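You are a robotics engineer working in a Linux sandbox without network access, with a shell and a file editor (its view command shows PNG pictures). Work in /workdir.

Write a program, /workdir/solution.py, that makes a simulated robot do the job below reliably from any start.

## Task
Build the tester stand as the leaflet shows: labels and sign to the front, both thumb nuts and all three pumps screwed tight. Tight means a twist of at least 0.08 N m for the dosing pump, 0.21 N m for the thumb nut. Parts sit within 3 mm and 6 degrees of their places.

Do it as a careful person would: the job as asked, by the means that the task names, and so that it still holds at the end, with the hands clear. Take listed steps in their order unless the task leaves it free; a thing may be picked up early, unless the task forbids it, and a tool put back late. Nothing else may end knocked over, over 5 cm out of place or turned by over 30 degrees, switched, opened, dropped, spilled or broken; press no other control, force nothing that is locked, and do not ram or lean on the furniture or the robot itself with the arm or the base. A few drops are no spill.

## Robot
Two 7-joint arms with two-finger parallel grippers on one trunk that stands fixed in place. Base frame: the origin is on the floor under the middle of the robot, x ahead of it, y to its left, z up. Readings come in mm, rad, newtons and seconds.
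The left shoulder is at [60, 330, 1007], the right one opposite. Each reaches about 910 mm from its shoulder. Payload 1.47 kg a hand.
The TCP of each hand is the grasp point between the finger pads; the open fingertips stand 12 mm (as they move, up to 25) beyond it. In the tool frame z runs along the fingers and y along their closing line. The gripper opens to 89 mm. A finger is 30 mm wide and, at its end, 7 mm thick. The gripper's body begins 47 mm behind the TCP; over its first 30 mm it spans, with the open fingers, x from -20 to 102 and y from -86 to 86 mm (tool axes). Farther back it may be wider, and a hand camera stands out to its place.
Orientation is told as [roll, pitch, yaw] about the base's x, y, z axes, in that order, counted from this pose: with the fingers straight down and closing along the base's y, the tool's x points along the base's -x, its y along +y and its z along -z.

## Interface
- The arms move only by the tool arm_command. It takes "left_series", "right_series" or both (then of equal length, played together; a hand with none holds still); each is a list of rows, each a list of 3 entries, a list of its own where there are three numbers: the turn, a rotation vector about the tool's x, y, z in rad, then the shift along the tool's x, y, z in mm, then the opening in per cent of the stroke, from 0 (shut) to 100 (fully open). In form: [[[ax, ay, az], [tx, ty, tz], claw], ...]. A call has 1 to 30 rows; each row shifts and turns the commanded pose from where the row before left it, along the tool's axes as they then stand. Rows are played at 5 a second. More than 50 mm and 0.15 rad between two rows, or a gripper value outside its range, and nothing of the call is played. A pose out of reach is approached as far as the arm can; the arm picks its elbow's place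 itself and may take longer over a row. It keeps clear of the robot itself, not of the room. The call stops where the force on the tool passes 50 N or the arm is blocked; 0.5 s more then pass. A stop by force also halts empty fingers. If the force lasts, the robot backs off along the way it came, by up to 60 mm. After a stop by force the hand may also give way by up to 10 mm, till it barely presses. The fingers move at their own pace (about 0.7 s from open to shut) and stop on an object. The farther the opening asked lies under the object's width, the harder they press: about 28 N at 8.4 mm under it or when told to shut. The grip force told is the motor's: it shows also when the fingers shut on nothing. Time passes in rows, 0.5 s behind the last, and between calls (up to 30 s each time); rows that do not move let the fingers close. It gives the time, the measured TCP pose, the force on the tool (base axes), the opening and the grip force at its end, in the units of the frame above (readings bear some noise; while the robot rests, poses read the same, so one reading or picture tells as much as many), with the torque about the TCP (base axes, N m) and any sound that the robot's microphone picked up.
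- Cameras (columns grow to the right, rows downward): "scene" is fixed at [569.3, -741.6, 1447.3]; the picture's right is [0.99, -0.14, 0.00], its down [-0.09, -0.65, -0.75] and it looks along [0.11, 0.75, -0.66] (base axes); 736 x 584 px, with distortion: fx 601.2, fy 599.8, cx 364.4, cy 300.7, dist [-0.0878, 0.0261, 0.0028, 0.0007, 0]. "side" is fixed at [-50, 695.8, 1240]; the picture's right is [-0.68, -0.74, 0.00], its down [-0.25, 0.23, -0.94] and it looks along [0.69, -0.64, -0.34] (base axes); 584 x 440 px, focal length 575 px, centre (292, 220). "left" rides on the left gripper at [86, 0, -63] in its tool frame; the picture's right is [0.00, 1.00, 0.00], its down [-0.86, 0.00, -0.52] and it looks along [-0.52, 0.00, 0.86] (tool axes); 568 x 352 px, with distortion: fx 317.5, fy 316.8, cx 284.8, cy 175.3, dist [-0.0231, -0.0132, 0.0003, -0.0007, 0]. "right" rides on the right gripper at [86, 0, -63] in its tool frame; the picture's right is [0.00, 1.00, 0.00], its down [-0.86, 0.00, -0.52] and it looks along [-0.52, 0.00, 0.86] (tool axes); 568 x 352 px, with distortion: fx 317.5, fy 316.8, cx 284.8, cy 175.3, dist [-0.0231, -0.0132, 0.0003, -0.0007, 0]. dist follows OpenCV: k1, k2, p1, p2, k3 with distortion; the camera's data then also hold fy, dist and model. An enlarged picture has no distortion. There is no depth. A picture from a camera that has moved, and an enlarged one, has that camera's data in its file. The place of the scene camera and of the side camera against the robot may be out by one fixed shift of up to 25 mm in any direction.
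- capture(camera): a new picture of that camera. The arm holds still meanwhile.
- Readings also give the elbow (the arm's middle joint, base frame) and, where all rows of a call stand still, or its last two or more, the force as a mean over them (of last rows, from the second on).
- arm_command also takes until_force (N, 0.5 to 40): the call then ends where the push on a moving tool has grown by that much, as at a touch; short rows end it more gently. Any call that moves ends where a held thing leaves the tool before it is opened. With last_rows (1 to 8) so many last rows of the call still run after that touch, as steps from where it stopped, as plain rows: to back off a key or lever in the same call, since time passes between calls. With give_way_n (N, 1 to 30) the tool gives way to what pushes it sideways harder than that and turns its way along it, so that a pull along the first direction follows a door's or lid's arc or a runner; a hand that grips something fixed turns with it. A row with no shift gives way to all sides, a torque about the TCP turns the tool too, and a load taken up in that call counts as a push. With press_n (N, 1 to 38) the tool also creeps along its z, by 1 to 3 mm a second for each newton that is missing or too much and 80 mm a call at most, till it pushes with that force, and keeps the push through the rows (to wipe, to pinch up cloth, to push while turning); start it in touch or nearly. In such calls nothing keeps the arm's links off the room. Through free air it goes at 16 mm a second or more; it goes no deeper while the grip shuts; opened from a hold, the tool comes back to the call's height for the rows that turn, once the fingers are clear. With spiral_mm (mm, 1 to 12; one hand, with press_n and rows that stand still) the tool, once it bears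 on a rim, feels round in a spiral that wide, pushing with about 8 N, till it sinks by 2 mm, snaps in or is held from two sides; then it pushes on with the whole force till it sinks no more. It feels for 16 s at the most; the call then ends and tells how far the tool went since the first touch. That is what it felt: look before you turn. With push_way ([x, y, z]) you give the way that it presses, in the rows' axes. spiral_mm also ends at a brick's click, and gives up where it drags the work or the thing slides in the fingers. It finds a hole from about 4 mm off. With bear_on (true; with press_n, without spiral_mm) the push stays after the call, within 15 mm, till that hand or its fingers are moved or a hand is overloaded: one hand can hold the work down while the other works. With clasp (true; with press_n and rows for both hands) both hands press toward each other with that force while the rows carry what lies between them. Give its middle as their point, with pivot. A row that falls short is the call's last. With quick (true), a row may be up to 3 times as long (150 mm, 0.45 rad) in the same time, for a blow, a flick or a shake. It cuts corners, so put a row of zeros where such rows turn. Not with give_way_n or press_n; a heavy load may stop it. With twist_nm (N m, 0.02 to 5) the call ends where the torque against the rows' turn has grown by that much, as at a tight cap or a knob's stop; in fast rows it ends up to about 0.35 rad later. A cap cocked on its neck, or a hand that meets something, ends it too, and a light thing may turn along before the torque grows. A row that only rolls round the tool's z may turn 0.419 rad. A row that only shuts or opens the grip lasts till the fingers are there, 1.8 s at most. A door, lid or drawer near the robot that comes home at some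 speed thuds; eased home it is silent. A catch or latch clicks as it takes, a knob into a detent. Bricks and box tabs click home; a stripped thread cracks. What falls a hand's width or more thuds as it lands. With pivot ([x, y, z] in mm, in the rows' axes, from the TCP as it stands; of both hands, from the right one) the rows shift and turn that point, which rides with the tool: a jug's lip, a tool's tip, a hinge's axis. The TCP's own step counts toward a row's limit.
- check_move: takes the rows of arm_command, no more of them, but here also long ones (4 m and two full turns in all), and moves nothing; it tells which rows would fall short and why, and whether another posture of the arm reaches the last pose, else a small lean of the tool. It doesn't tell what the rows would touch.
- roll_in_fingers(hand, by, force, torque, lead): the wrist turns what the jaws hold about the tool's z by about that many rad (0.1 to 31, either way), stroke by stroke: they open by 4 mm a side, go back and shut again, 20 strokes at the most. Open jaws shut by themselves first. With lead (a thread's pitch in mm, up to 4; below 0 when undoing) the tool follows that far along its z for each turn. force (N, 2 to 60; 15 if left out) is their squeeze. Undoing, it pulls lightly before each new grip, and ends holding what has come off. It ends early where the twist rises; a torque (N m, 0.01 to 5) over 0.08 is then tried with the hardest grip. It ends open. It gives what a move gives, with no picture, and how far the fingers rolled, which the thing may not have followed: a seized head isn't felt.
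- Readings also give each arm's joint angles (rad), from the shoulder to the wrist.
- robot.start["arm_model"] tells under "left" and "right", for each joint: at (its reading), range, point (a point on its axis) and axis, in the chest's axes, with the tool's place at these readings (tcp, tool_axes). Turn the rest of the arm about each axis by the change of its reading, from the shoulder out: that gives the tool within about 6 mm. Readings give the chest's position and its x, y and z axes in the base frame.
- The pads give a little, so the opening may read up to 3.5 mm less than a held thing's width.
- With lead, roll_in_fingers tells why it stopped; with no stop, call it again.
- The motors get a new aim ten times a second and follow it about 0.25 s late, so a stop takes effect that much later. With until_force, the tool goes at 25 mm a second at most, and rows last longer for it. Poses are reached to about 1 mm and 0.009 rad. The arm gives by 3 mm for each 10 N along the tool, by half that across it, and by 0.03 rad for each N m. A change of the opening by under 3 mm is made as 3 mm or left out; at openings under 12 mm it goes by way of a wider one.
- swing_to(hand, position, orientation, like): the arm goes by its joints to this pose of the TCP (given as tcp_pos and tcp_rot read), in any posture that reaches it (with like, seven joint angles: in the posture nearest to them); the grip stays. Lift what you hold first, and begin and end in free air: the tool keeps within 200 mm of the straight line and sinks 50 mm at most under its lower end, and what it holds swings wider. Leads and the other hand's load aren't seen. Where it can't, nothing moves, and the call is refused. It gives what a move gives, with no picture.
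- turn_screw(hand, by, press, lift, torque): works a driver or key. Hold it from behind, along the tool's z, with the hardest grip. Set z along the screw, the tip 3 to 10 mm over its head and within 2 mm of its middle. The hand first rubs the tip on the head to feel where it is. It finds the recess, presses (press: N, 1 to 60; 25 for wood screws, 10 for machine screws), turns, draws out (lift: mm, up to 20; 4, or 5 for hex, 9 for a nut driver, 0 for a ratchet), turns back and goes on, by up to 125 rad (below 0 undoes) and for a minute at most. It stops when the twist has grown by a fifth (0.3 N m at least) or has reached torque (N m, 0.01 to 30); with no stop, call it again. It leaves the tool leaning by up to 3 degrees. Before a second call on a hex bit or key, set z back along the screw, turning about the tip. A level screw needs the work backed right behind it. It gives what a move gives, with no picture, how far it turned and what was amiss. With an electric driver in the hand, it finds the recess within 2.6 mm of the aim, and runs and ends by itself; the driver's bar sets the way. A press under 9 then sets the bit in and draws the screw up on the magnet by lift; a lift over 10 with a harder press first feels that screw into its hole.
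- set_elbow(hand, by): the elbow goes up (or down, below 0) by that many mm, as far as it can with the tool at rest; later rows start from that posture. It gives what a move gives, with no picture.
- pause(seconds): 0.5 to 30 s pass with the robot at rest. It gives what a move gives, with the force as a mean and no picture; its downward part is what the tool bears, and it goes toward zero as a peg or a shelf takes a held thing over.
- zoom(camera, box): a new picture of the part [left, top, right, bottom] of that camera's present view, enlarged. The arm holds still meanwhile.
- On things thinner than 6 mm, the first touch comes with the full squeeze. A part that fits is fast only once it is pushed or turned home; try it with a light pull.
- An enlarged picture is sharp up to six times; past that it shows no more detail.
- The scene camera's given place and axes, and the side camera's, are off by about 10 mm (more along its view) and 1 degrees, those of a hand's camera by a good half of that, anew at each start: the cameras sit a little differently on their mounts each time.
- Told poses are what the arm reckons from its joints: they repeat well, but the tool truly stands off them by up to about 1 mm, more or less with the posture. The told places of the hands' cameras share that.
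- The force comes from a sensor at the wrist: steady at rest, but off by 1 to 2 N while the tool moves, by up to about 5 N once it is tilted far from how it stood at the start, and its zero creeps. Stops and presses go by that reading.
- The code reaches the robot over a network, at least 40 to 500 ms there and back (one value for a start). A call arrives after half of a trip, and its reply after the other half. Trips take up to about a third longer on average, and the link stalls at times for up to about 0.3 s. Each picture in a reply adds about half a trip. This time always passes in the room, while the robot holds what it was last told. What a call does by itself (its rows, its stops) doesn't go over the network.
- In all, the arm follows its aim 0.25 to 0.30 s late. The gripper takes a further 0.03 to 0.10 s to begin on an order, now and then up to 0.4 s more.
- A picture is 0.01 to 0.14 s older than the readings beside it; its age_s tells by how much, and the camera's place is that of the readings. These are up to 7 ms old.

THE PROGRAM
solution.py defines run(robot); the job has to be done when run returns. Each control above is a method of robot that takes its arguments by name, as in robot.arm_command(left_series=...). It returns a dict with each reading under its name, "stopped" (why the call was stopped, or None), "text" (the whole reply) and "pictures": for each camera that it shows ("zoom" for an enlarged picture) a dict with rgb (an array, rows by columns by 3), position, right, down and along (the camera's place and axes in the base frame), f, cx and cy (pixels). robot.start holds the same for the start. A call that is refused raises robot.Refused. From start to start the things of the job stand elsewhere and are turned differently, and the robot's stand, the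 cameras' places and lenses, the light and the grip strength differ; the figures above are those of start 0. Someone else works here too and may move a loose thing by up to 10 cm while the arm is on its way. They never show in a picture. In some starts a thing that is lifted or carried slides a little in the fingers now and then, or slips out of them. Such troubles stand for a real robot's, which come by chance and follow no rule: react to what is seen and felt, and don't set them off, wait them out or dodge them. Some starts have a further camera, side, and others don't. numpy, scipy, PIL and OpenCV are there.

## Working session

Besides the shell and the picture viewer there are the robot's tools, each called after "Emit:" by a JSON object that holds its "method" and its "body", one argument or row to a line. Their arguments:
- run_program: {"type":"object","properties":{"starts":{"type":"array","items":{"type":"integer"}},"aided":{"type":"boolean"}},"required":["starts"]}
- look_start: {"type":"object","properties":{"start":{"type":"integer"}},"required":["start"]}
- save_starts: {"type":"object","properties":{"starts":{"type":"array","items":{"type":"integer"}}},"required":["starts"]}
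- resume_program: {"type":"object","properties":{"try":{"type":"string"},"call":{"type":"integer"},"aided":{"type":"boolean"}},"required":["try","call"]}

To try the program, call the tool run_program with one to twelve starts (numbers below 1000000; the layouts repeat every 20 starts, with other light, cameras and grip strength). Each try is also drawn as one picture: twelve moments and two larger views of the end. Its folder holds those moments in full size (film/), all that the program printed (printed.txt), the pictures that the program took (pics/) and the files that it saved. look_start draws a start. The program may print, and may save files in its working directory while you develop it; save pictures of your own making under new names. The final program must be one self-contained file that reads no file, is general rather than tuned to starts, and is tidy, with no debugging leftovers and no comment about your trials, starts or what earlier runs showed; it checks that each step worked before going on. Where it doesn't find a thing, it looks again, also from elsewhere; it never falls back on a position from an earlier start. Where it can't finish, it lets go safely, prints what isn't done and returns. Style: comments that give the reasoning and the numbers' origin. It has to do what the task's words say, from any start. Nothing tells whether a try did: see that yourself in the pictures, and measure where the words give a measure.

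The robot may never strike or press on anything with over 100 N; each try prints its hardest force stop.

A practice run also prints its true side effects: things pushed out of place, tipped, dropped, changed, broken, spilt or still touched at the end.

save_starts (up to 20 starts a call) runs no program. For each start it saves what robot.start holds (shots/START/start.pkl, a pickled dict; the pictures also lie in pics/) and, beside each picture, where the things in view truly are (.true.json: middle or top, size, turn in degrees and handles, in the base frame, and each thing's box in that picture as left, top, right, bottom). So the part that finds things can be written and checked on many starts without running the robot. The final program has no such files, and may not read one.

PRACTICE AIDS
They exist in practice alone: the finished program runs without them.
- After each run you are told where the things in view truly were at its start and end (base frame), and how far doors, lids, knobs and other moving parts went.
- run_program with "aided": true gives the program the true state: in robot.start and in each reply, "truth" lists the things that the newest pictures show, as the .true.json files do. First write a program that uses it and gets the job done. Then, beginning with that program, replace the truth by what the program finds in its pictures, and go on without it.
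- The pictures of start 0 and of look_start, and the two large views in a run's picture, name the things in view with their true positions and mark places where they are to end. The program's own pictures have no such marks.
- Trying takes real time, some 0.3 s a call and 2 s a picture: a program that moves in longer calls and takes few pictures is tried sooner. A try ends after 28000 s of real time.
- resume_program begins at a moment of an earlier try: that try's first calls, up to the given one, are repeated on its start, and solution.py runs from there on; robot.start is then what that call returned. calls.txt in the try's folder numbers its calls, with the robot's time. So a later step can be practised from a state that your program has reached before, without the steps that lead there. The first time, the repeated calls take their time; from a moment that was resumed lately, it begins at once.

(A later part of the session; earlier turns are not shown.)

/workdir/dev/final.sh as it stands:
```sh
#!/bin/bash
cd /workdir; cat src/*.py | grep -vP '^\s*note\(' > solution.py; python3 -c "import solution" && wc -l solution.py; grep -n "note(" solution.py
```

```bash
cd /workdir && cat src/d_arm.py src/f_scene.py
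```

```text
# --------------------------------------------------------------------------------------------
# One arm
# --------------------------------------------------------------------------------------------

STROKE = 88.8           # full opening, as it reads
WRIST = 247.0           # from the TCP back to the sixth joint's axis (arm model)
WRIST_OFFSET = 76.0     # from that axis sideways to the seventh joint's (arm model)
REACH = 646.0           # upper arm plus forearm are 648.7 in the arm model; the elbow must not go straight
NEAREST = 180.0         # nor may it fold up fully
ROLL_LIMIT = 168.0      # the last joint ends at 175 degrees
SHORT_OF = "it fell short of its pose"


class Trouble(Exception):
    """A step did not go as it should. The message says what was seen or felt."""


class Hopeless(Exception):
    """Trouble that another try will not mend."""


class Hand:
    """An arm with its gripper and camera. Moves are given as poses and sent as rows from the measured pose."""

    def __init__(self, robot, name):
        self.robot, self.name, self.side = robot, name, 1 if name == "left" else -1
        self.shoulder = vec(*robot.start["chest position"]) + vec(60, 330 * self.side, 0)
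        self.offset = np.zeros(3)       # added to the told place, so that both arms agree on where things are
        self.read(robot.start)
        self.opening, self.load = STROKE, None
        self.idle = 0.0                 # what the torque about the vertical read before the last grip: its zero creeps
        picture = robot.start["pictures"][name]
        axes = np.array([picture["right"], picture["down"], picture["along"]], float).T
        self.mount = self.pose.inv @ Pose(picture["position"], Rotation.from_matrix(axes).as_matrix())

    def read(self, reply):
        angles = Rotation.from_euler("xyz", reply[self.name + "_tcp_rot"])
        self.pose = Pose(self.offset + reply[self.name + "_tcp_pos"], angles.as_matrix() @ DOWN)
        self.force, self.moment = vec(*reply[self.name + "_wrist_force"]), vec(*reply[self.name + "_moment"])
        self.width, self.joints = reply[self.name + "_width"], reply[self.name + "_joint angles"]
        self.elbow = self.offset + reply[self.name + "_elbow"]

    def rebase(self, shift, shots):
        """Shift all that this arm has told and will tell about its place."""
        self.offset, self.shoulder, self.pose = self.offset + shift, self.shoulder + shift, self.pose.shifted(shift)
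        for shot in shots:
            shot.tool = shot.tool.shifted(shift * (shot.hand is self))

    def look(self):
        return Shot(self.robot.capture(camera=self.name)["pictures"][self.name], self)

    # Reach. The shoulder's three joints meet in a point, so all depends on the way from there to the wrist.

    def to_wrist(self, pose):
        """That way, in the tool's axes."""
        return pose.R.T @ (pose.p - self.shoulder) - WRIST * EZ

    def stretch(self, pose):
        """How far apart the shoulder and the forearm's end have to be."""
        x, y, z = self.to_wrist(pose)
        return math.hypot(z, math.hypot(x, y) - WRIST_OFFSET)

    def roll(self, pose):
        """The last joint's angle in degrees: 0 with the camera on the side away from the shoulder."""
        x, y, _ = self.to_wrist(pose)
        roll = math.degrees(math.atan2(y, x))
        if pose is self.pose:       # near the joint's ends only its reading tells which end it is
            roll += 360 * round((self.side * math.degrees(self.joints[6]) - roll) / 360)
        return roll

    @property
    def flipped(self):
        """Whether the wrist has bent over to its other side, where `roll` and `stretch` don't hold."""
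        return self.joints[5] < 0

    def reaches(self, pose):
        return NEAREST <= self.stretch(pose) <= REACH + 0.5 and abs(self.roll(pose)) <= ROLL_LIMIT

    def foot(self):
        """The point that has to keep to its path, in the tool's frame: the load's foot, or the fingertips."""
        return self.load.pose(self.load.foot) if self.load else EZ * tip_reach(self.width)

    def eased(self, pose, about=None):
        """The pose, tipped toward the shoulder by as little as it takes to come within reach (30 degrees at most).

        It tips about a point in the tool's frame, the foot if none is given.
        """
        if self.stretch(pose) <= REACH:
            return pose
        about, axis = pose(self.foot() if about is None else about), unit(np.cross(pose(-WRIST * EZ) - self.shoulder, EZ))
        low, high, best = 0.0, math.radians(30), pose
        for _ in range(9):
            tip = turn(axis * (low + high) / 2)
            tipped = Pose(about + tip @ (pose.p - about), tip @ pose.R)
            if self.stretch(tipped) <= REACH:
                high, best = (low + high) / 2, tipped
            else:
                low = (low + high) / 2
        return best

    def manages(self, pose, play, about):
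        """Whether the arm comes to a pose with the tool tipped by no more than `play` degrees."""
        eased = self.eased(pose, about)
        return self.reaches(eased) and angle_between(pose, eased) <= play

    # Moves

    def line(self, start, goal, step, angle):
        """Eased poses along a straight line. They turn about the vertical the way that the last joint allows."""
        _, _, qz, qw = Rotation.from_matrix(goal.R @ start.R.T).as_quat()
        twist = 2 * math.degrees(math.atan2(qz, qw))
        twist += 360 * round((self.roll(goal) - self.roll(start) - twist) / 360)
        rest = turn_of(start.R.T @ rz(-twist) @ goal.R)
        n = max(np.linalg.norm(goal.p - start.p) / step, math.hypot(twist, math.degrees(np.linalg.norm(rest))) / angle)
        shares = np.linspace(0, 1, max(1, math.ceil(n)) + 1)[1:]
        return [self.eased(Pose(start.p + (goal.p - start.p) * t, rz(twist * t) @ start.R @ turn(rest * t)))
                for t in shares]

    def play(self, poses, **options):
        """Send poses as rows, 30 to a call. Gives the reason if the arm stopped."""
        claw, rows = 100 * min(max(self.opening / STROKE, 0), 1), []
        for a, b in zip([self.pose] + poses, poses):
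            spin, shift = turn_of(a.R.T @ b.R), a.R.T @ (b.p - a.p)
            limit = 0.41 if np.abs(spin[:2]).max() < 1e-6 else 0.148        # of a row, as is the 50 mm
            n = max(1, math.ceil(max(np.linalg.norm(spin) / limit, np.linalg.norm(shift) / 49)))
            rows += [[(spin / n).tolist(), (turn(-spin * k / n) @ shift / n).tolist(), claw] for k in range(n)]
        for first in range(0, len(rows), 30):
            reply = self.robot.arm_command(**{self.name + "_series": rows[first:first + 30]}, **options)
            self.read(reply)
            if reply["stopped"] or "out of reach" in reply["text"]:
                return reply["stopped"] or SHORT_OF
        return None

    def go(self, *goals, step=40.0, angle=7.5, **options):
        """Go through poses. A row that stands still at each lets the arm, which lags by 0.3 s, get there."""
        poses = []
        for a, b in zip((self.pose,) + goals, goals):
            poses += self.line(a, b, step, angle)
            poses += poses[-1:]
        return self.play(poses, **options)

    def move(self, *goals, **pace):
        """Go where nothing should be in the way."""
        stopped = self.go(*goals, **pace)
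        if stopped:
            raise Trouble("the %s hand stopped: %s" % (self.name, stopped))

    def settle(self, goal, tolerance=0.6):
        """Go to a pose. Friction in the joints leaves about 0.5 mm by chance, so a miss is tried again.

        A miss of over 2.5 mm means that something is in the way, and trying again would press on it.
        """
        goal, point = self.eased(goal), self.foot()
        self.move(goal, step=15.0)
        for _ in range(3):
            if not tolerance < np.linalg.norm(goal(point) - self.pose(point)) < 2.5:
                break
            self.move(goal)

    def feel(self, goal, force=4.0):
        """Go to a pose gently; True if something is in the way.

        The force reading wavers in motion and ends some moves in free air, so a touch counts only if a
        second, slower try from 2 mm back ends at the same place.
        """
        way, last, step = unit(goal.p - self.pose.p), None, 4.0
        for _ in range(8):
            stopped = self.go(goal, step=step, until_force=force)
            if not stopped:
                return False
            if "as was asked" not in stopped:
                raise Trouble("the %s hand stopped: %s" % (self.name, stopped))
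            if last is not None and (self.pose.p - last) @ way < 1.0:
                break
            last, step = self.pose.p, 2.0
            self.move(self.pose.shifted(-2 * way))
        return True

    def press(self, force, **options):
        """Push straight down."""
        self.play([self.pose] * 3, press_n=force, push_way=(self.pose.R.T @ -EZ).tolist(), **options)

    def twist(self, degrees, pace, wait=0, **options):
        """Turn the tool clockwise about its own axis, `pace` degrees to a row, after `wait` rows that stand still."""
        n = max(1, math.ceil(abs(degrees) / pace))
        return self.play([self.pose @ Pose(R=rz(degrees * k / n)) for k in [0] * wait + [*range(1, n + 1), n]], **options)

    def check_load(self):
        """Give the load up for lost if nothing keeps the fingers apart any more. If it has only slid, they hold on."""
        if self.load:
            self.play([self.pose] * 2)
            if self.width < max(self.opening, 0) + 1.2:
                part, self.load = self.load, None
                part.pose, part.holder, part.lost = part.place(), None, True

    def set_opening(self, opening):
        self.opening = opening
        self.play([self.pose])

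    def swing(self, goal):
        """Go to a pose by the joints, into the posture with the elbow up in which `roll` and `stretch` hold."""
        x, y, _ = goal.p - self.shoulder
        like = [-self.side * math.atan2(y, x), 0.2, 0.0, 1.6, 0.0, 1.3, self.side * math.radians(self.roll(goal))]
        angles = Rotation.from_matrix(goal.R @ DOWN).as_euler("xyz")
        try:
            self.read(self.robot.swing_to(hand=self.name, position=(goal.p - self.offset).tolist(),
                                          orientation=angles.tolist(), like=like))
        except self.robot.Refused as refusal:
            raise Trouble("the %s arm can't swing there: %s" % (self.name, refusal))

    def viewpoint(self, target, yaw, slope, distance):
        """The tool pose from which the camera looks at a point, `slope` degrees off straight down."""
        axes = hand_axes(yaw, slope - 31)       # the camera is tipped 31 degrees toward the fingers
        return Pose(target - axes @ (self.mount.p + distance * self.mount.R[:, 2]), axes)


# --------------------------------------------------------------------------------------------
# The bench: what stands where, how the hands get about, and where they look
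# --------------------------------------------------------------------------------------------

MARGIN = 15.0           # kept from everything on free paths; the arm strays by a few mm at speed
FRONT = 500.0           # the bench's front edge
BENCH = 740.0           # the bench's height as a first guess; the survey measures it under the base


def hand_solids(width):
    """The gripper with its camera and wrist, in the tool's frame, measured on pictures of it."""
    half, tip = width / 2, tip_reach(width)
    span = max(60, half + 42)
    solids = [Box((-20, 20), (-span, span), (-78, -40)), Box((20, 102), (-25, 25), (-100, -47)),
              Box((-53, 53), (-60, 60), (-150, -78)), Rod(0, 0, 55, (-250, -150))]
    for s in (1, -1):
        for low, high, thickness in ((0, 6, 9), (6, 40, 16), (40, 50, 27), (50, 64, 40)):
            solids.append(Box((-15, 15), (s * half, s * (half + thickness)), (tip - high, tip - low)))
    return solids


@functools.lru_cache(maxsize=None)
def hand_points(width):
    """Points on the hand: close on the fingers' ends, which pass walls of 3.5 mm, wider apart elsewhere."""
    return np.concatenate([surface([s], 3.2 if s.hi[2] > 0 else 9.0) for s in hand_solids(width)])


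class Scene:
    def __init__(self, robot):
        self.hands = [Hand(robot, "left"), Hand(robot, "right")]
        self.bench = BENCH
        self.base, self.tray, self.plate, self.sign = Base(), Tray(), Plate(), Sign()
        self.bottles = {"yellow": Bottle("yellow", yellow), "green": Bottle("green", green),
                        "orange": Bottle("orange", orange)}
        self.nuts = [Nut("thumb nut") for _ in STUDS]
        self.pumps = [Pump("dosing pump") for _ in POCKETS]
        # In the order in which they are looked for: a large part hides a small one of its colour.
        self.parts = [self.sign, *self.bottles.values(), self.plate, self.tray, *self.pumps, *self.nuts]
        self.fixtures, self.parked = [], set()

    def things(self):
        return [p for p in [self.base] + self.parts if p.pose is not None and not p.lost] + self.fixtures

    def stand(self):
        return [self.base] + [p for p in self.parts if p.holder is self.base and not p.lost]

    def other(self, hand):
        return self.hands[hand is self.hands[0]]

    # Keeping clear

    def obstacles(self, hand, but=None):
        """What a hand may run into. The far end of the bench isn't surveyed, so it counts as taken."""
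        room = [Box((FRONT - 20, 1500), (-1000, 1000), (self.bench - 40, self.bench)), Box((890, 1500), (-1000, 1000), (0, 1500))]
        things = [t for t in self.things() if t.holder is not hand and t is not but] + [Thing("room", room, pose=Pose())]
        other = self.other(hand)
        if other in self.parked or other.load not in (None, but):       # else it will go aside first
            forearm = other.pose(-WRIST * EZ) - other.elbow
            axes = turn(unit(np.cross(EZ, forearm)) * math.acos(unit(forearm)[2]))
            things += [Thing("other hand", hand_solids(other.width), pose=other.pose),
                       Thing("other arm", [Rod(0, 0, 75, (0, np.linalg.norm(forearm) + 50))], pose=Pose(other.elbow, axes))]
        return things

    def clearances(self, hand, poses, opening, but=None, loaded=True):
        """For each pose, the gap between the hand with its load and all else, up to a little over the margin."""
        cloud = hand_points(round(opening))
        if hand.load and loaded:
            cloud = np.concatenate([cloud, hand.load.pose(surface(hand.load.solids, 6.0))])
        points = np.array([pose(cloud) for pose in poses])
        gaps = np.full(len(poses), MARGIN + 5)
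        lows, highs = points.min(1), points.max(1)
        for thing in self.obstacles(hand, but):
            corners = thing.place()(thing.corners)
            low, high = corners.min(0) - MARGIN - 5, corners.max(0) + MARGIN + 5
            for i in np.flatnonzero(((highs > low) & (lows < high)).all(1)):
                near = points[i][((points[i] > low) & (points[i] < high)).all(1)]
                if len(near):
                    gaps[i] = min(gaps[i], thing.distance(near).min())
        return gaps

    def route(self, hand, goal):
        """Poses to go through to a goal: the cheapest way that keeps the margin, over things or before them."""
        start, opening = hand.pose, hand.width if hand.load else max(hand.width, hand.opening)

        def cost(way):
            """Its length. With a load that counts the more, the farther this would fall and the nearer the edge it is."""
            points = np.array([pose(hand.foot()) for pose in (start,) + way])
            x, _, z = (points[1:] + points[:-1]).T / 2
            # A thing that falls over ends up to its own height and some 60 mm away.
            risk = (z - self.bench) / 50 + np.maximum(FRONT + 60 + hand.load.hi[2] - x, 0) / 25 if hand.load else 0 * x
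            return np.linalg.norm(np.diff(points, axis=0), axis=1) @ (1 + risk)

        ways = [(goal,)]
        for rise in (0, 25, 55, 100, 160):
            top = max(start.p[2], goal.p[2]) + rise
            for lane in (900, 650, 610, 570, 480):
                out, before = (Pose((min(p.p[0], lane), p.p[1], top), p.R) for p in (start, goal))
                ways.append((out, before, goal))
                if hand.load and not rise:      # away from the edge first, or low along the lane and up only before the goal
                    for first in (out, out.shifted(EX * np.clip(before.p[0] - out.p[0], 0, 70))):
                        ways += [(first, before, goal)]
                        ways += [(first.up(-h), before.up(-h), before, goal) for h in np.arange(top - start.p[2], 20, -25)]
        ends = self.clearances(hand, [start, hand.eased(goal)], opening)
        best, best_way = -MARGIN / 2, None
        for way in sorted(ways, key=cost):
            poses = [p for a, b in zip((start,) + way, way) for p in hand.line(a, b, 18.0, 9.0)]
            if not all(hand.reaches(p) for p in poses[1:]):
                continue
            # The ends may lie closer to things than the margin; it is asked for by degrees from there.
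            needed = np.full(len(poses), MARGIN)
            for end, gap in zip((start, goal), ends):
                away = np.array([np.linalg.norm(p.p - end.p) + angle_between(p, end) for p in poses])
                needed = np.minimum(needed, gap - 1 + 0.2 * away)
            spare = (self.clearances(hand, poses, opening) - needed).min()
            if spare > best:
                best, best_way = spare, way
            if spare >= 0:
                break
        if best_way is None:
            raise Trouble("the %s hand has no clear way" % hand.name)
        return best_way

    def travel(self, hand, goal):
        """Bring a hand to a pose on a clear way. The other one, if it is empty, goes aside first."""
        if not self.other(hand).load:
            self.park(self.other(hand))
        if not hand.load and (hand.flipped or max(abs(hand.joints[0]), abs(hand.joints[2])) > 1.9):
            self.park(hand)
        tight = self.clearances(hand, [hand.eased(goal)], hand.width if hand.load else hand.opening)[0] < MARGIN / 2
        for first in (True, False):
            self.parked.discard(hand)
            try:
                return hand.move(*self.route(hand, goal), step=12.0 if tight else 30.0 if hand.load else 45.0)
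            except Trouble as trouble:
                if not (first and hand.flipped and SHORT_OF in str(trouble)):
                    raise
                self.park(hand)

    def park(self, hand):
        """To the hand's own side, before the bench and above the tallest part.

        The first and third joint wind up against each other when the upper arm passes the vertical,
        till one is at its end. Here there is room to unwind them, and to bring a flipped wrist back.
        """
        if hand not in self.parked:
            rest = Pose(hand.shoulder + vec(420, 70 * hand.side, 15), hand_axes(180))
            hand.move(*self.route(hand, Pose(rest.p, hand.pose.R) if hand.flipped else rest), step=45.0)
            if hand.flipped or abs(hand.joints[2]) > 1.0 or angle_between(hand.pose, rest) > 5:
                hand.swing(rest)
            self.parked.add(hand)

    # Looking

    def view(self, target, yaw, slope, distance):
        """A list of one shot of a point from about this direction; empty if no free hand gets there."""
        hands = sorted((h for h in self.hands if not h.load), key=lambda h: np.linalg.norm(h.shoulder - target) + 150 * (h in self.parked))
        for off in (0, 15, -15, 30, -30):
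            for hand in hands:
                pose = hand.viewpoint(target, yaw + off, slope, distance)
                if hand.manages(pose, 0.0, EZ) and self.clearances(hand, [pose], STROKE)[0] > MARGIN:
                    hand.opening = STROKE
                    try:
                        self.travel(hand, pose)
                    except Trouble:
                        continue
                    return [hand.look()]
        return []

    def survey(self):
        """Find the base, calibrate both hand cameras on it, and find the parts.

        Nothing is known yet, so these views are all from above the height of the tallest part.
        """
        shots = []
        for hand in self.hands:
            pose = hand.viewpoint(vec(630, 290 * hand.side, BENCH + 50), 12 * hand.side, 44, 380)
            hand.swing(pose)
            hand.move(pose)
            shots.append(hand.look())
        for hand in self.hands:
            side = hand.side
            hand.move(hand.viewpoint(vec(690, 0, BENCH + 30), 0, 33, 300))
            views = [hand.look()]
            find_fingers(hand, [s for s in shots + views if s.hand is hand])
            if self.base.pose is None:
                found = candidates(views, self.base, [Pose((0, 0, BENCH))], [], BENCH)
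                if not found:
                    raise Trouble("the base is not in the middle of the bench")
                self.base.pose = found[0][1]
            for point, yaw, slope in (((-15, 0, 30), 150, 14), ((-10, 20 * side, 30), -100, 33)):
                hand.move(hand.viewpoint(self.base.pose(point), yaw * side, slope, 260))
                views.append(hand.look())
            first = self.base.pose
            if calibrate(hand, views, self.base, []) < SURE:
                raise Trouble("the base does not look as it should")
            if hand is self.hands[1]:
                # The arms may differ by 4 mm on where the base is. All places are kept as the first one has them.
                hand.rebase(first.p - self.base.pose.p, shots + views)
                self.base.pose = first
            hand.move(hand.pose.shifted(vec(-60, 0, 60)), hand.viewpoint(vec(640, 290 * side, BENCH + 50), 100 * side, 25, 330))
            shots += [views[1], hand.look()]
            self.park(hand)
        self.bench = self.base.pose.p[2]
        for part in self.parts:
            part.pose = find(shots, part, self.things(), self.bench)
            part.lost = part.pose is None
        for part in self.parts:
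            if part.lost:
                self.locate(part)
        self.set_fixtures()
        for bottle in self.bottles.values():
            self.read_label(bottle, shots)

    def set_fixtures(self):
        """The plate's rest, the sign's holder and the pumps' rack lie under the parts that come in them."""
        for part in self.parts:
            part.home = part.pose
        row = sorted((pump.pose.p for pump in self.pumps), key=lambda p: p[1])
        along = row[-1] - row[0]
        rack = Pose(np.mean(row, 0), rz(math.degrees(math.atan2(-along[0], along[1]))))
        self.fixtures = [
            Thing("rest", [Box((-27, 27), (-122, 122), (-16, -12)), Box((-24, 24), (100, 108), (-12, 0)),
                           Box((-24, 24), (-108, -100), (-12, 0))], pose=self.plate.pose),
            Thing("holder", [Box((-12, 12), (-90, 90), (-6, 22)), Box((-12, 12), (-100, 100), (-6, 0))], pose=self.sign.pose),
            Thing("rack", [Box((-20, 20), (-100, 100), (-92, 0)), Box((-20, 20), (-116, 116), (-92, -86))], pose=rack)]

    def locate(self, part):
        """Find a part anew, however it lies: round its last place, along the whole bench, then all that from other sides."""
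        spots = [vec(640, y, self.bench) for y in (-400, -200, 0, 200, 400)]
        if part.pose is not None:
            last = vec(*part.place()(part.middle)[:2], self.bench)
            spots = [last] + sorted(spots, key=lambda p: np.linalg.norm(p - last))
        part.holder, part.pose, part.lost = None, None, True
        if isinstance(part, Bottle):
            part.label.drawn = False
        # On the bench, on the base or another low thing, on top of the stand, or in its fixture.
        stances = [stance.up(self.bench + height) for height in (0, FLOOR, SHOULDER + 5) for stance in part.stances]
        stances += [Pose((0, 0, self.bench + part.fixture))] * (part.fixture > 0)
        rounds = ((0, 35, 380), (100, 25, 350)), ((-50, 40, 300), (160, 15, 300)), ((30, 60, 300), (-90, 30, 300))
        for sides, spot in itertools.product(rounds, spots):
            side, others, tried = 1 if spot[1] > 0 else -1, self.things(), []
            shots = [shot for yaw, slope, distance in sides for shot in self.view(spot, yaw * side, slope, distance)]
            for _, rough in candidates(shots, part, stances, others, self.bench) if shots else []:
                known = any(np.linalg.norm(rough(part.middle) - middle) < 60 for middle in tried)
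                if len(tried) == 3 or known or overlap(part, rough, others) > 0.4:
                    continue
                tried.append(rough(part.middle))
                rough = find_fallen(shots, part, rough, others, self.bench)
                if rough is None:
                    continue
                # From afar, neither its height nor which way up it lies is sure.
                part.pose, part.lost = rough, False
                distance = 170 + 0.4 * np.linalg.norm(part.hi - part.lo)
                closer = [shot for yaw in (60, -60, 170) for shot in self.view(rough(part.middle), yaw, 35, distance)]
                part.pose = find_fallen(closer + shots[:3 - len(closer)], part, rough, others, self.bench)
                part.lost = part.pose is None
                if not part.lost:
                    if isinstance(part, Bottle):
                        self.read_label(part, closer)
                    return
        part.pose = None
        raise Hopeless("the %s is nowhere to be seen" % part.name)

    def read_label(self, bottle, shots):
        """Turn a bottle's model to its label, looking at one side after another till that is seen."""
        bottle.label.drawn = False
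        sides = [bottle.pose.R @ rz(90 * k) @ EX for k in range(4)]
        for yaw in sorted((math.degrees(math.atan2(y, x)) for x, y, _ in sides), key=abs) + [None]:
            if face_label(shots, bottle, self.things(), self.bench):
                bottle.label.drawn = True
                return
            if yaw is not None:
                closer = self.view(bottle.pose((0, 0, 50)), yaw, 45, 240)
                if closer:
                    home_in(closer, bottle, bottle.pose, np.linspace(-12, 12, 7), self.things())
                shots = shots + closer
        raise Trouble("the label of the %s can't be seen" % bottle.name)
```

```bash
cd /workdir && cat src/a_geom.py src/c_parts.py
```

```text
import collections
import functools
import itertools
import math
from typing import NamedTuple

import cv2
import numpy as np
from scipy.optimize import linprog
from scipy.spatial.transform import Rotation

EX, EY, EZ = np.eye(3)
DOWN = np.diag([-1.0, 1.0, -1.0])      # tool axes at roll = pitch = yaw = 0


def vec(*a):
    return np.array(a, float)


def unit(v):
    return v / (np.linalg.norm(v, axis=-1, keepdims=True) + 1e-12)


def turn(rotvec):
    return Rotation.from_rotvec(rotvec).as_matrix()


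def turn_of(R):
    return Rotation.from_matrix(R).as_rotvec()


def rz(deg):
    return turn(EZ * math.radians(deg))


def rx(deg):
    return turn(EX * math.radians(deg))


def ry(deg):
    return turn(EY * math.radians(deg))


def wrap(deg, period=360.0):
    return (deg + period / 2) % period - period / 2


class Pose:
    """A rigid frame: place p (mm) and axes R (columns)."""

    def __init__(self, p=(0, 0, 0), R=None):
        self.p = np.array(p, float)
        self.R = np.eye(3) if R is None else np.array(R, float)

    def __matmul__(self, other):
        return Pose(self.R @ other.p + self.p, self.R @ other.R)

    def __call__(self, points):
        return np.asarray(points, float) @ self.R.T + self.p

    def __repr__(self):
        return "(%.1f, %.1f, %.1f; yaw %.1f, tilt %.1f)" % (*self.p, self.yaw, self.tilt)

    @property
    def inv(self):
        return Pose(-self.R.T @ self.p, self.R.T)

    @property
    def yaw(self):
        return math.degrees(math.atan2(-self.R[0, 1], self.R[1, 1]))

    @property
    def tilt(self):
        return math.degrees(math.acos(min(1.0, abs(self.R[2, 2]))))

    def shifted(self, d):
        return Pose(self.p + d, self.R)

    def up(self, h):
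        return self.shifted(EZ * h)

    def drawn(self, h):
        """A tool's pose, moved up by h in the plane of its pads: along what lies between them."""
        return self.shifted(h * unit(EZ - self.R[2, 1] * self.R[:, 1]))

    def nudged(self, d):
        """Shifted by d[:3] and turned about its own origin by d[3:], both in the parent's axes."""
        return Pose(self.p + d[:3], turn(d[3:]) @ self.R)


def angle_between(a, b):
    """The turn from one pose to another, in degrees."""
    return math.degrees(np.linalg.norm(turn_of(a.R.T @ b.R)))


def hand_axes(yaw, lean=0.0):
    """Tool axes for a yaw and a lean about the closing line; a positive lean lowers the camera's side."""
    return rz(yaw) @ ry(-lean) @ DOWN


# --------------------------------------------------------------------------------------------
# The parts. Sizes (mm) are measured on the kit. A model has its origin in the middle of the
# face that it stands on; in the finished stand all models have x to the back and z up.
# --------------------------------------------------------------------------------------------

# Tones are logarithms, so that a change of light or a colour cast shifts the bench's tone and a
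# part's by the same amount. The 10 grey levels that are added keep the grain of dark areas small.

def ratio(rgb, over, under):
    return np.log((rgb[..., over] + 10) / (rgb[..., under] + 10))


def dark(rgb):
    return -np.log(rgb.mean(-1) + 10)


def white(rgb):
    return np.log(rgb[..., 2] + 10)


def cool(rgb):
    return ratio(rgb, 2, 0)


def bluish(rgb):
    return ratio(rgb, 2, 1)


def green(rgb):
    return ratio(rgb, 1, 0)


def orange(rgb):
    return ratio(rgb, 0, 1)


def yellow(rgb):
    return ratio(rgb, 1, 2) - 2 * np.maximum(np.abs(ratio(rgb, 0, 1) - 0.2) - 0.25, 0)


def tip_reach(width):
    """How far the fingertips stand beyond the TCP. They swing on links of 55 mm: 12 open, 24 shut."""
    return 12 + math.sqrt(55 ** 2 - (35.5 - (88.8 - width) / 2) ** 2) - math.sqrt(55 ** 2 - 35.5 ** 2)


def dip(lean):
    """How far the lower corner of a leaning fingertip, 30 mm wide, lies under its middle."""
    return 15 * math.sin(math.radians(abs(lean)))


def finger_solids(width):
    """Pads, fingers, their backs and the knuckles, in the tool's frame."""
    tip, solids = tip_reach(width), []
    for s in (1, -1):
        y = width / 2 + 0.17
        solids += [Box((-15.6, 13), (s * y, s * (y + 2)), (tip - 36, tip - 1.3)),
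                   Box((-15, 15), (s * (y + 2), s * (y + 6.9)), (tip - 38, tip - 2.5)),
                   Box((-10, 10), (s * (y + 3), s * (y + 12)), (tip - 60, tip - 7), drawn=False),
                   Box((-17, 17), (s * (y + 2), s * (y + 20)), (tip - 75, tip - 36), drawn=False)]
    return solids


def walls(x, y, half_x, half_y, top, foot=12.0, thickness=3.5):
    """The four walls round a pocket."""
    xs, ys, zs = (x - half_x, x + half_x), (y - half_y, y + half_y), (foot, top)
    long = (ys[0] - thickness, ys[1] + thickness)
    return [Box((xs[0] - thickness, xs[0]), long, zs, 0.6), Box((xs[1], xs[1] + thickness), long, zs, 0.6),
            Box(xs, (ys[0] - thickness, ys[0]), zs, 0.6), Box(xs, (ys[1], ys[1] + thickness), zs, 0.6)]


RECESS, ROW, SLOT = -41.2, 10.0, 57.1       # x of the base's recess, its row of pockets and posts, its slot
POCKETS = {"yellow": 72.0, "green": 0.0, "orange": -72.0}     # their y, in the leaflet's order of colours
STUDS = (-126.0, 126.0)
FLOOR, SHOULDER, STUD_TOP = 14.0, 96.0, 123.0       # heights of the pockets' floors, the plate's seat, the studs
NECK_TOP = 104.0        # a bottle's height


class Part(Thing):
    """A part of the kit, with what it takes to find and to handle it."""

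    contrast = (0.0, 9.0)   # how far (from, to) its colour lies above the bench's in its tone
    period = 360            # degrees after which its outline repeats
    fixture = 0.0           # height above the bench at which it is laid out
    width = 0.0             # what the opening reads while it is held
    depth = 0.0             # how far it sinks into its seat, or into the fixture that it comes in
    rim = 6.0               # height above its seat of the lowest rim that it may catch on
    play = 0.5              # degrees that it may lean while it sits there
    foot = (0, 0, 0)        # the point that enters the seat first
    sway = 2.5              # degrees that it may turn in the fingers; one picture can't tell for a small round part
    misses = 0              # how often it has missed its seat
    lost = False            # it is not where its pose says
    home = None             # where it was laid out
    refit = 0               # steps (degrees) in which it can be put back into its fixture, if it can
    stances = [Pose()]      # how it may come to lie on a level top when it is dropped
    rests = [Pose()]        # how it may be put aside on the bench

    def __init__(self, *model, **options):
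        super().__init__(*model, **options)
        self.body = surface([s for s in self.solids if s.own], 5.0)     # points all over what has its colour
        self.centre = self.body.mean(0)     # of its weight
        self.holds = self.grips(), self.odd_grips()
        self.failures = collections.Counter()       # for each hand and grip, how often it has come to nothing

    @property
    def opening(self):
        """6 mm to either side: well over the cameras' error, and narrow enough between two bottles."""
        return self.width + 12

    def grip(self, tips, yaw, lean=0.0):
        """The tool's pose in the part's frame, from the point between the fingertips."""
        return Pose(tips, hand_axes(yaw, lean)) @ Pose((0, 0, -tip_reach(self.width)))

    def grips(self):
        """The usual grips, the best first."""
        return []

    def odd_grips(self):
        """Grips for when it lies so that none of those will do."""
        return []


class Thread(NamedTuple):
    """How a part is screwed on."""

    start: float        # mm above its seat at which the thread takes
    pitch: float
    tips: float         # mm above its seat at which the fingertips take it for each stroke
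    facet: float        # degrees from its own yaw to where the pads lie flat on it
    symmetry: int       # degrees after which the fingers fit it again
    lift: float         # mm that the open hand has to rise to turn back
    pace: float         # degrees to a row
    span: float         # degrees to a stroke at most
    snug: float         # N m that end a stroke: above the reading's wavering of 0.1
    enough: float       # N m that it has to hold: what the task asks, and 0.03 for the reading's error
    tight: float        # N m that it is brought to if the fingers don't slip first

    @property
    def length(self):
        """Degrees from where it takes to where it is tight."""
        return 360 * self.start / self.pitch


class Base(Part):
    contrast, period = (0.3, 9.0), 180

    def __init__(self):
        solids = [Box((-68, 68), (-145, 145), (3.3, 13.4), 1.0)]
        solids += walls(RECESS, 0, 18.7, 95.6, 20) + walls(SLOT, 0, 2.33, 80.2, 29.8)
        for y in POCKETS.values():
            solids += walls(ROW, y, 22.46, 22.46, 36)
        for y in STUDS:
            solids += [Rod(ROW, y, 7.8, (12, SHOULDER), drawn=False), Rod(ROW, y, 4, (SHOULDER, STUD_TOP), drawn=False)]
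        super().__init__("base", solids, white, creases=True)


class Tray(Part):
    contrast, period, width, depth = (0.4, 9.0), 180, 2.7, 6.0

    def __init__(self):
        super().__init__("drip tray", [Box((-18, 18), (-95, 95), (0, 18), 2.0)], dark)
        self.bulk = walls(0, 0, 15.5, 92.5, 18, 0, 2.5) + [Box((-18, 18), (-95, 95), (0, 2.5))]

    def shade(self, rgb):
        """Its own shadow is darker than its rim (about 65 grey levels), but keeps the bench's warm hue."""
        return dark(np.maximum(rgb, 75)) + 4 * cool(rgb)

    def grips(self):
        """By a long wall, with the tips just above the recess's rim: there is no room beside the tray.

        The grip is off the middle toward the camera, which then sees the tray's near end.
        """
        return [self.grip((x, y * side, 8 + dip(lean)), -90 * side, lean)
                for lean in (0, -15) for y in (32, 65) for x in (-17, 17) for side in (1, -1)]

    def odd_grips(self):
        return [self.grip((x, y, 6 + dip(lean)), yaw, lean)
                for y in (0, 32, -32, 65, -65) for lean in (0, -15, 15, -30) for x in (-17, 17) for yaw in (90, -90)]


class Bottle(Part):
    contrast, period, width, depth, rim = (0.55, 9.0), 90, 42.4, 22.0, 22.0
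    rests = [Pose()] + [Pose((0, 0, 21.4), ry(90) @ rz(roll)) for roll in (0, 90, 180, 270)]
    stances = rests[:2]

    def __init__(self, colour, tone):
        self.label = Box((-21.45, -21.4), (-16.9, 16.9), (25.6, 70.9), own=0, drawn=False)
        solids = [Box((-21.4, 21.4), (-21.4, 21.4), (0, 81.3), 2.8), Rod(0, 0, 10.45, (80, NECK_TOP)),
                  Rod(0, 0, 7.5, (NECK_TOP, NECK_TOP + 0.05), own=0, drawn=False), self.label]
        super().__init__(colour + " bottle", solids, tone)

    def grips(self):
        return [self.grip((0, 0, 58), yaw, lean) for lean in (-16, -28, 0) for yaw in (180, 90, 270, 0)]

    def odd_grips(self):
        """A hand that leans by half a right angle takes it lying and sets it down standing."""
        return [self.grip((0, 0, z), yaw, lean) for z in (50, 68, 32)
                for lean in (45, -45, 55, -55, 35, -35, 16, 70, -70, 90, -90, -115) for yaw in (180, 90, 270, 0)]


class Plate(Part):
    contrast, period, fixture, width, shiny = (0.13, 0.65), 180, 16.0, 48.1, True
    depth, rim, refit = STUD_TOP - SHOULDER, FLOOR + NECK_TOP - SHOULDER, 180

    def __init__(self):
        holes = [Rod(0, y, 12.7, (5, 5.05), own=0) for y in POCKETS.values()]
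        holes += [Rod(0, y, 4.8, (5, 5.05), own=0) for y in STUDS]
        super().__init__("locking plate", [Box((-23.8, 23.8), (-139.9, 139.9), (0, 5), 0.3)] + holes, bluish)

    def grips(self):
        """In the middle, the tips' lower corner 3 mm above the board of its rest."""
        return [self.grip((0, 0, -9 + dip(lean)), yaw, lean) for lean in (-12, -16, -20) for yaw in (90, -90)]

    def odd_grips(self):
        """Flat on the bench, the pads get less than 3 mm of its edges, and only with an upright hand."""
        tips = [(-7 + dip(lean), lean) for lean in (0, -12, 12, -24, 24, -36, 36, -50)] + [(-2, 0), (1.1, 0)]
        return [self.grip((0, side * y, z), yaw, lean) for y in (0, 35, 70, 105, 125) for side in (1, -1)[:1 + (y > 0)]
                for z, lean in tips for yaw in (90, -90)]


class Nut(Part):
    """Its thread takes with the hub down only."""

    contrast, period, width, depth, rim, sway, shiny = (0.45, 9.0), 0, 26.5, STUD_TOP - SHOULDER - 5, 14.0, 0.0, True
    thread = Thread(start=7.5, pitch=1.25, tips=6.5, facet=0.0, symmetry=45, lift=0.0, pace=20.0, span=360.0,
                    snug=0.2, enough=0.24, tight=0.3)
    flipped = Pose((0, 0, 17), rx(180))
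    stances = [Pose(), flipped, Pose((0, 0, 13), ry(90))]
    # On its edge it has to be let go a little above the bench, as the fingers' corners stand out by 2 mm.
    rests = [Pose(), flipped] + [Pose((0, 0, 16.5), ry(90) @ rz(yaw)) for yaw in range(0, 360, 45)]

    def __init__(self, name):
        solids = [Rod(0, 0, 13.76, (5.2, 17)), Rod(0, 0, 7.5, (0, 5.2)),
                  Rod(0, 0, 3.75, (17, 17.05), own=0), Rod(0, 0, 3.75, (-0.05, 0), own=0)]
        super().__init__(name, solids, yellow, step=2.0)

    def grips(self):
        return [self.grip((0, 0, 4.6), yaw) for yaw in (180, 150, 210, 120, 240, 90, 270, 60, 300, 30, 330)]

    def odd_grips(self):
        """From either end, with the pads' lower corner just short of its axis: they cover 6 mm of the rim there.

        At -55 degrees the hand can give it a quarter turn, so it is turned over in two moves.
        """
        def leaning(lean, short, height=2.2):
            return self.grip((np.sign(lean) * (15 * math.cos(math.radians(lean)) - short), 0, height + dip(lean)), 0, lean)

        grips = [end @ leaning(lean, short) for lean in (0, -15, 15, -30, 30, -55) for end, short in ((Pose(), 6), (self.flipped, 2))]
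        grips += [self.grip((4 * np.sign(lean), 0, 11), 0, lean) for lean in (-90, 90, -110, 70)]      # across its axis
        grips += [end @ leaning(lean, 0, z) for lean in (0, -45) for end, z in ((Pose(), 9), (self.flipped, 4))]     # in a hollow
        return [Pose(R=rz(yaw)) @ grip for grip in grips for yaw in range(0, 360, 45)]


class Pump(Part):
    """Its origin is under the collar; the nozzle points along -x."""

    contrast, fixture, refit, width, depth, sway, foot = (0.5, 9.0), 92.0, 45, 31.0, 83.0, 0.0, (0, 0, -78)
    # The collar has a rib every 15 degrees. Taken on the crests, it rolls off them in the fingers.
    thread = Thread(start=6.0, pitch=3.0, tips=5.0, facet=7.5, symmetry=180, lift=50.0, pace=11.0, span=200.0,
                    snug=0.11, enough=0.11, tight=0.15)
    stances = [Pose((0, 0, 15.5), ry(90) @ rz(roll)) for roll in (115, -115, 60, -60, 0)]
    rests = stances[:2]     # lying, the nozzle on the bench

    def __init__(self, name):
        solids = [Rod(0, 0, 15.5, (0, 16), 1.0), Rod(0, 0, 4.8, (15, 27.7)), Rod(0, 0, 11.7, (26.7, 38), 1.5),
                  Box((-28.4, 0), (-3.8, 3.8), (32, 38), 1.0),
                  Rod(0, 0, 5.5, (-18, 0), own=0, drawn=False), Rod(0, 0, 2, (-78, 0), own=0, drawn=False)]
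        super().__init__(name, solids, dark, step=2.0)
        self.centre = vec(-1, 0, 10)        # the dip tube balances the head

    def grips(self):
        """By the collar, the nozzle between the fingers, the tips' lower corner 2.5 mm above the rack."""
        return [self.grip((0, 0, 2.5 + dip(lean)), yaw + self.thread.facet, lean)
                for lean in (-6, -12, -18, -24) for yaw in (180, 0)]

    def odd_grips(self):
        """Aslant or across the collar, just past its axis, wherever the nozzle leaves room for the fingers."""
        grips = [self.grip((0, 0, 6), yaw, lean) @ Pose((0, 0, 2.5))
                 for lean in (45, -45, 55, -55, 35, 70, -70, 90, -90, -115, 0, -20, 20) for yaw in np.arange(0, 360, 7.5)]
        nozzle, fingers = self.solids[3], surface(finger_solids(self.width), 3.0)
        return [grip for grip in grips if nozzle.distance(grip(fingers)).min() > 1.0]


class Sign(Part):
    contrast, period, fixture, width, depth, play = (0.5, 9.0), 180, 6.0, 4.2, 22.0, 1.4
    foot = (0, -80, 0)      # the corner under the grip
    rests = []

    def __init__(self):
        super().__init__("sign", [Box((-2, 2), (-80, 80), (0, 190), 0.5)], bluish)

    def grips(self):
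        """By the top edge. The hand leans along the edge, or the slot would be out of the arm's reach."""
        return [self.grip((0, -63, 166), 90, -50)]
```

```bash
cd /workdir && dev/final.sh
```

```text
2207 solution.py
```

Emit:
{"method": "run_program", "body": {
  "starts": [152,153]
}}

```text
start 152: the program ran to its end; ended at 1886 s after 761 calls; force stops 0; side effects: none; picture: runs/074_start152/film.png
truly, at the start (base frame, mm): tester bottle middle [564.0, 304.0, 792.0], turned -64.0 degrees; tester bottle middle [574.0, 433.0, 792.0], turned -112.0 degrees; tester bottle middle [596.0, 191.0, 792.0], turned -102.0 degrees; locking plate middle [685.0, 330.0, 758.0], turned -90.0 degrees; drip tray middle [681.0, -312.0, 749.0], turned -92.0 degrees; tester sign middle [770.0, 290.0, 841.0], turned -90.0 degrees; dosing pump middle [748.0, -230.0, 812.0], turned -90.0 degrees; dosing pump middle [748.0, -300.0, 812.0], turned -90.0 degrees; dosing pump middle [748.0, -370.0, 812.0], turned -90.0 degrees; thumb nut middle [565.0, -232.0, 748.0], turned -117.0 degrees; thumb nut middle [524.0, -281.0, 748.0], turned -88.0 degrees
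truly, at the end (base frame, mm): tester bottle middle [710.0, 72.0, 806.0], turned -92.0 degrees; tester bottle middle [710.0, 0.0, 806.0], turned -92.0 degrees; tester bottle middle [710.0, -72.0, 806.0], turned -92.0 degrees; locking plate middle [711.0, -1.0, 839.0], turned -90.0 degrees; drip tray middle [659.0, -1.0, 763.0], turned -90.0 degrees; tester sign middle [757.0, 0.0, 849.0], turned -90.0 degrees; dosing pump middle [703.0, 72.0, 827.0], turned -90.0 degrees; dosing pump middle [703.0, 0.0, 827.0], turned -89.0 degrees; dosing pump middle [703.0, -72.0, 827.0], turned -93.0 degrees; thumb nut middle [710.0, 126.0, 850.0], turned -121.0 degrees; thumb nut middle [710.0, -126.0, 850.0], turned -104.0 degrees
trouble: the fingers met something above the dosing pump
The stand is built.

start 153: the program ran to its end; ended at 1193 s after 488 calls; force stops 0; side effects: none; picture: runs/074_start153/film.png
truly, at the start (base frame, mm): tester bottle middle [556.0, 307.0, 792.0], turned -67.0 degrees; tester bottle middle [563.0, 403.0, 792.0], turned -116.0 degrees; tester bottle middle [558.0, 123.0, 792.0], turned -114.0 degrees; locking plate middle [685.0, 330.0, 758.0], turned -90.0 degrees; drip tray middle [652.0, -301.0, 749.0], turned -88.0 degrees; tester sign middle [770.0, 290.0, 841.0], turned -90.0 degrees; dosing pump middle [748.0, -230.0, 812.0], turned -90.0 degrees; dosing pump middle [748.0, -300.0, 812.0], turned -90.0 degrees; dosing pump middle [748.0, -370.0, 812.0], turned -90.0 degrees; thumb nut middle [576.0, -226.0, 748.0], turned -114.0 degrees; thumb nut middle [531.0, -307.0, 748.0], turned -97.0 degrees; tester stand base middle [700.0, 0.0, 801.0], turned -90.0 degrees
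truly, at the end (base frame, mm): tester bottle middle [710.0, 72.0, 806.0], turned -92.0 degrees; tester bottle middle [710.0, 0.0, 806.0], turned -91.0 degrees; tester bottle middle [710.0, -72.0, 806.0], turned -92.0 degrees; locking plate middle [711.0, -1.0, 839.0], turned -90.0 degrees; drip tray middle [658.0, 0.0, 763.0], turned -90.0 degrees; tester sign middle [756.0, 0.0, 849.0], turned -90.0 degrees; dosing pump middle [703.0, 72.0, 827.0], turned -92.0 degrees; dosing pump middle [703.0, 0.0, 827.0], turned -93.0 degrees; dosing pump middle [703.0, -72.0, 827.0], turned -92.0 degrees; thumb nut middle [710.0, 126.0, 850.0], turned -141.0 degrees; thumb nut middle [710.0, -126.0, 850.0], turned -128.0 degrees
The stand is built.
```

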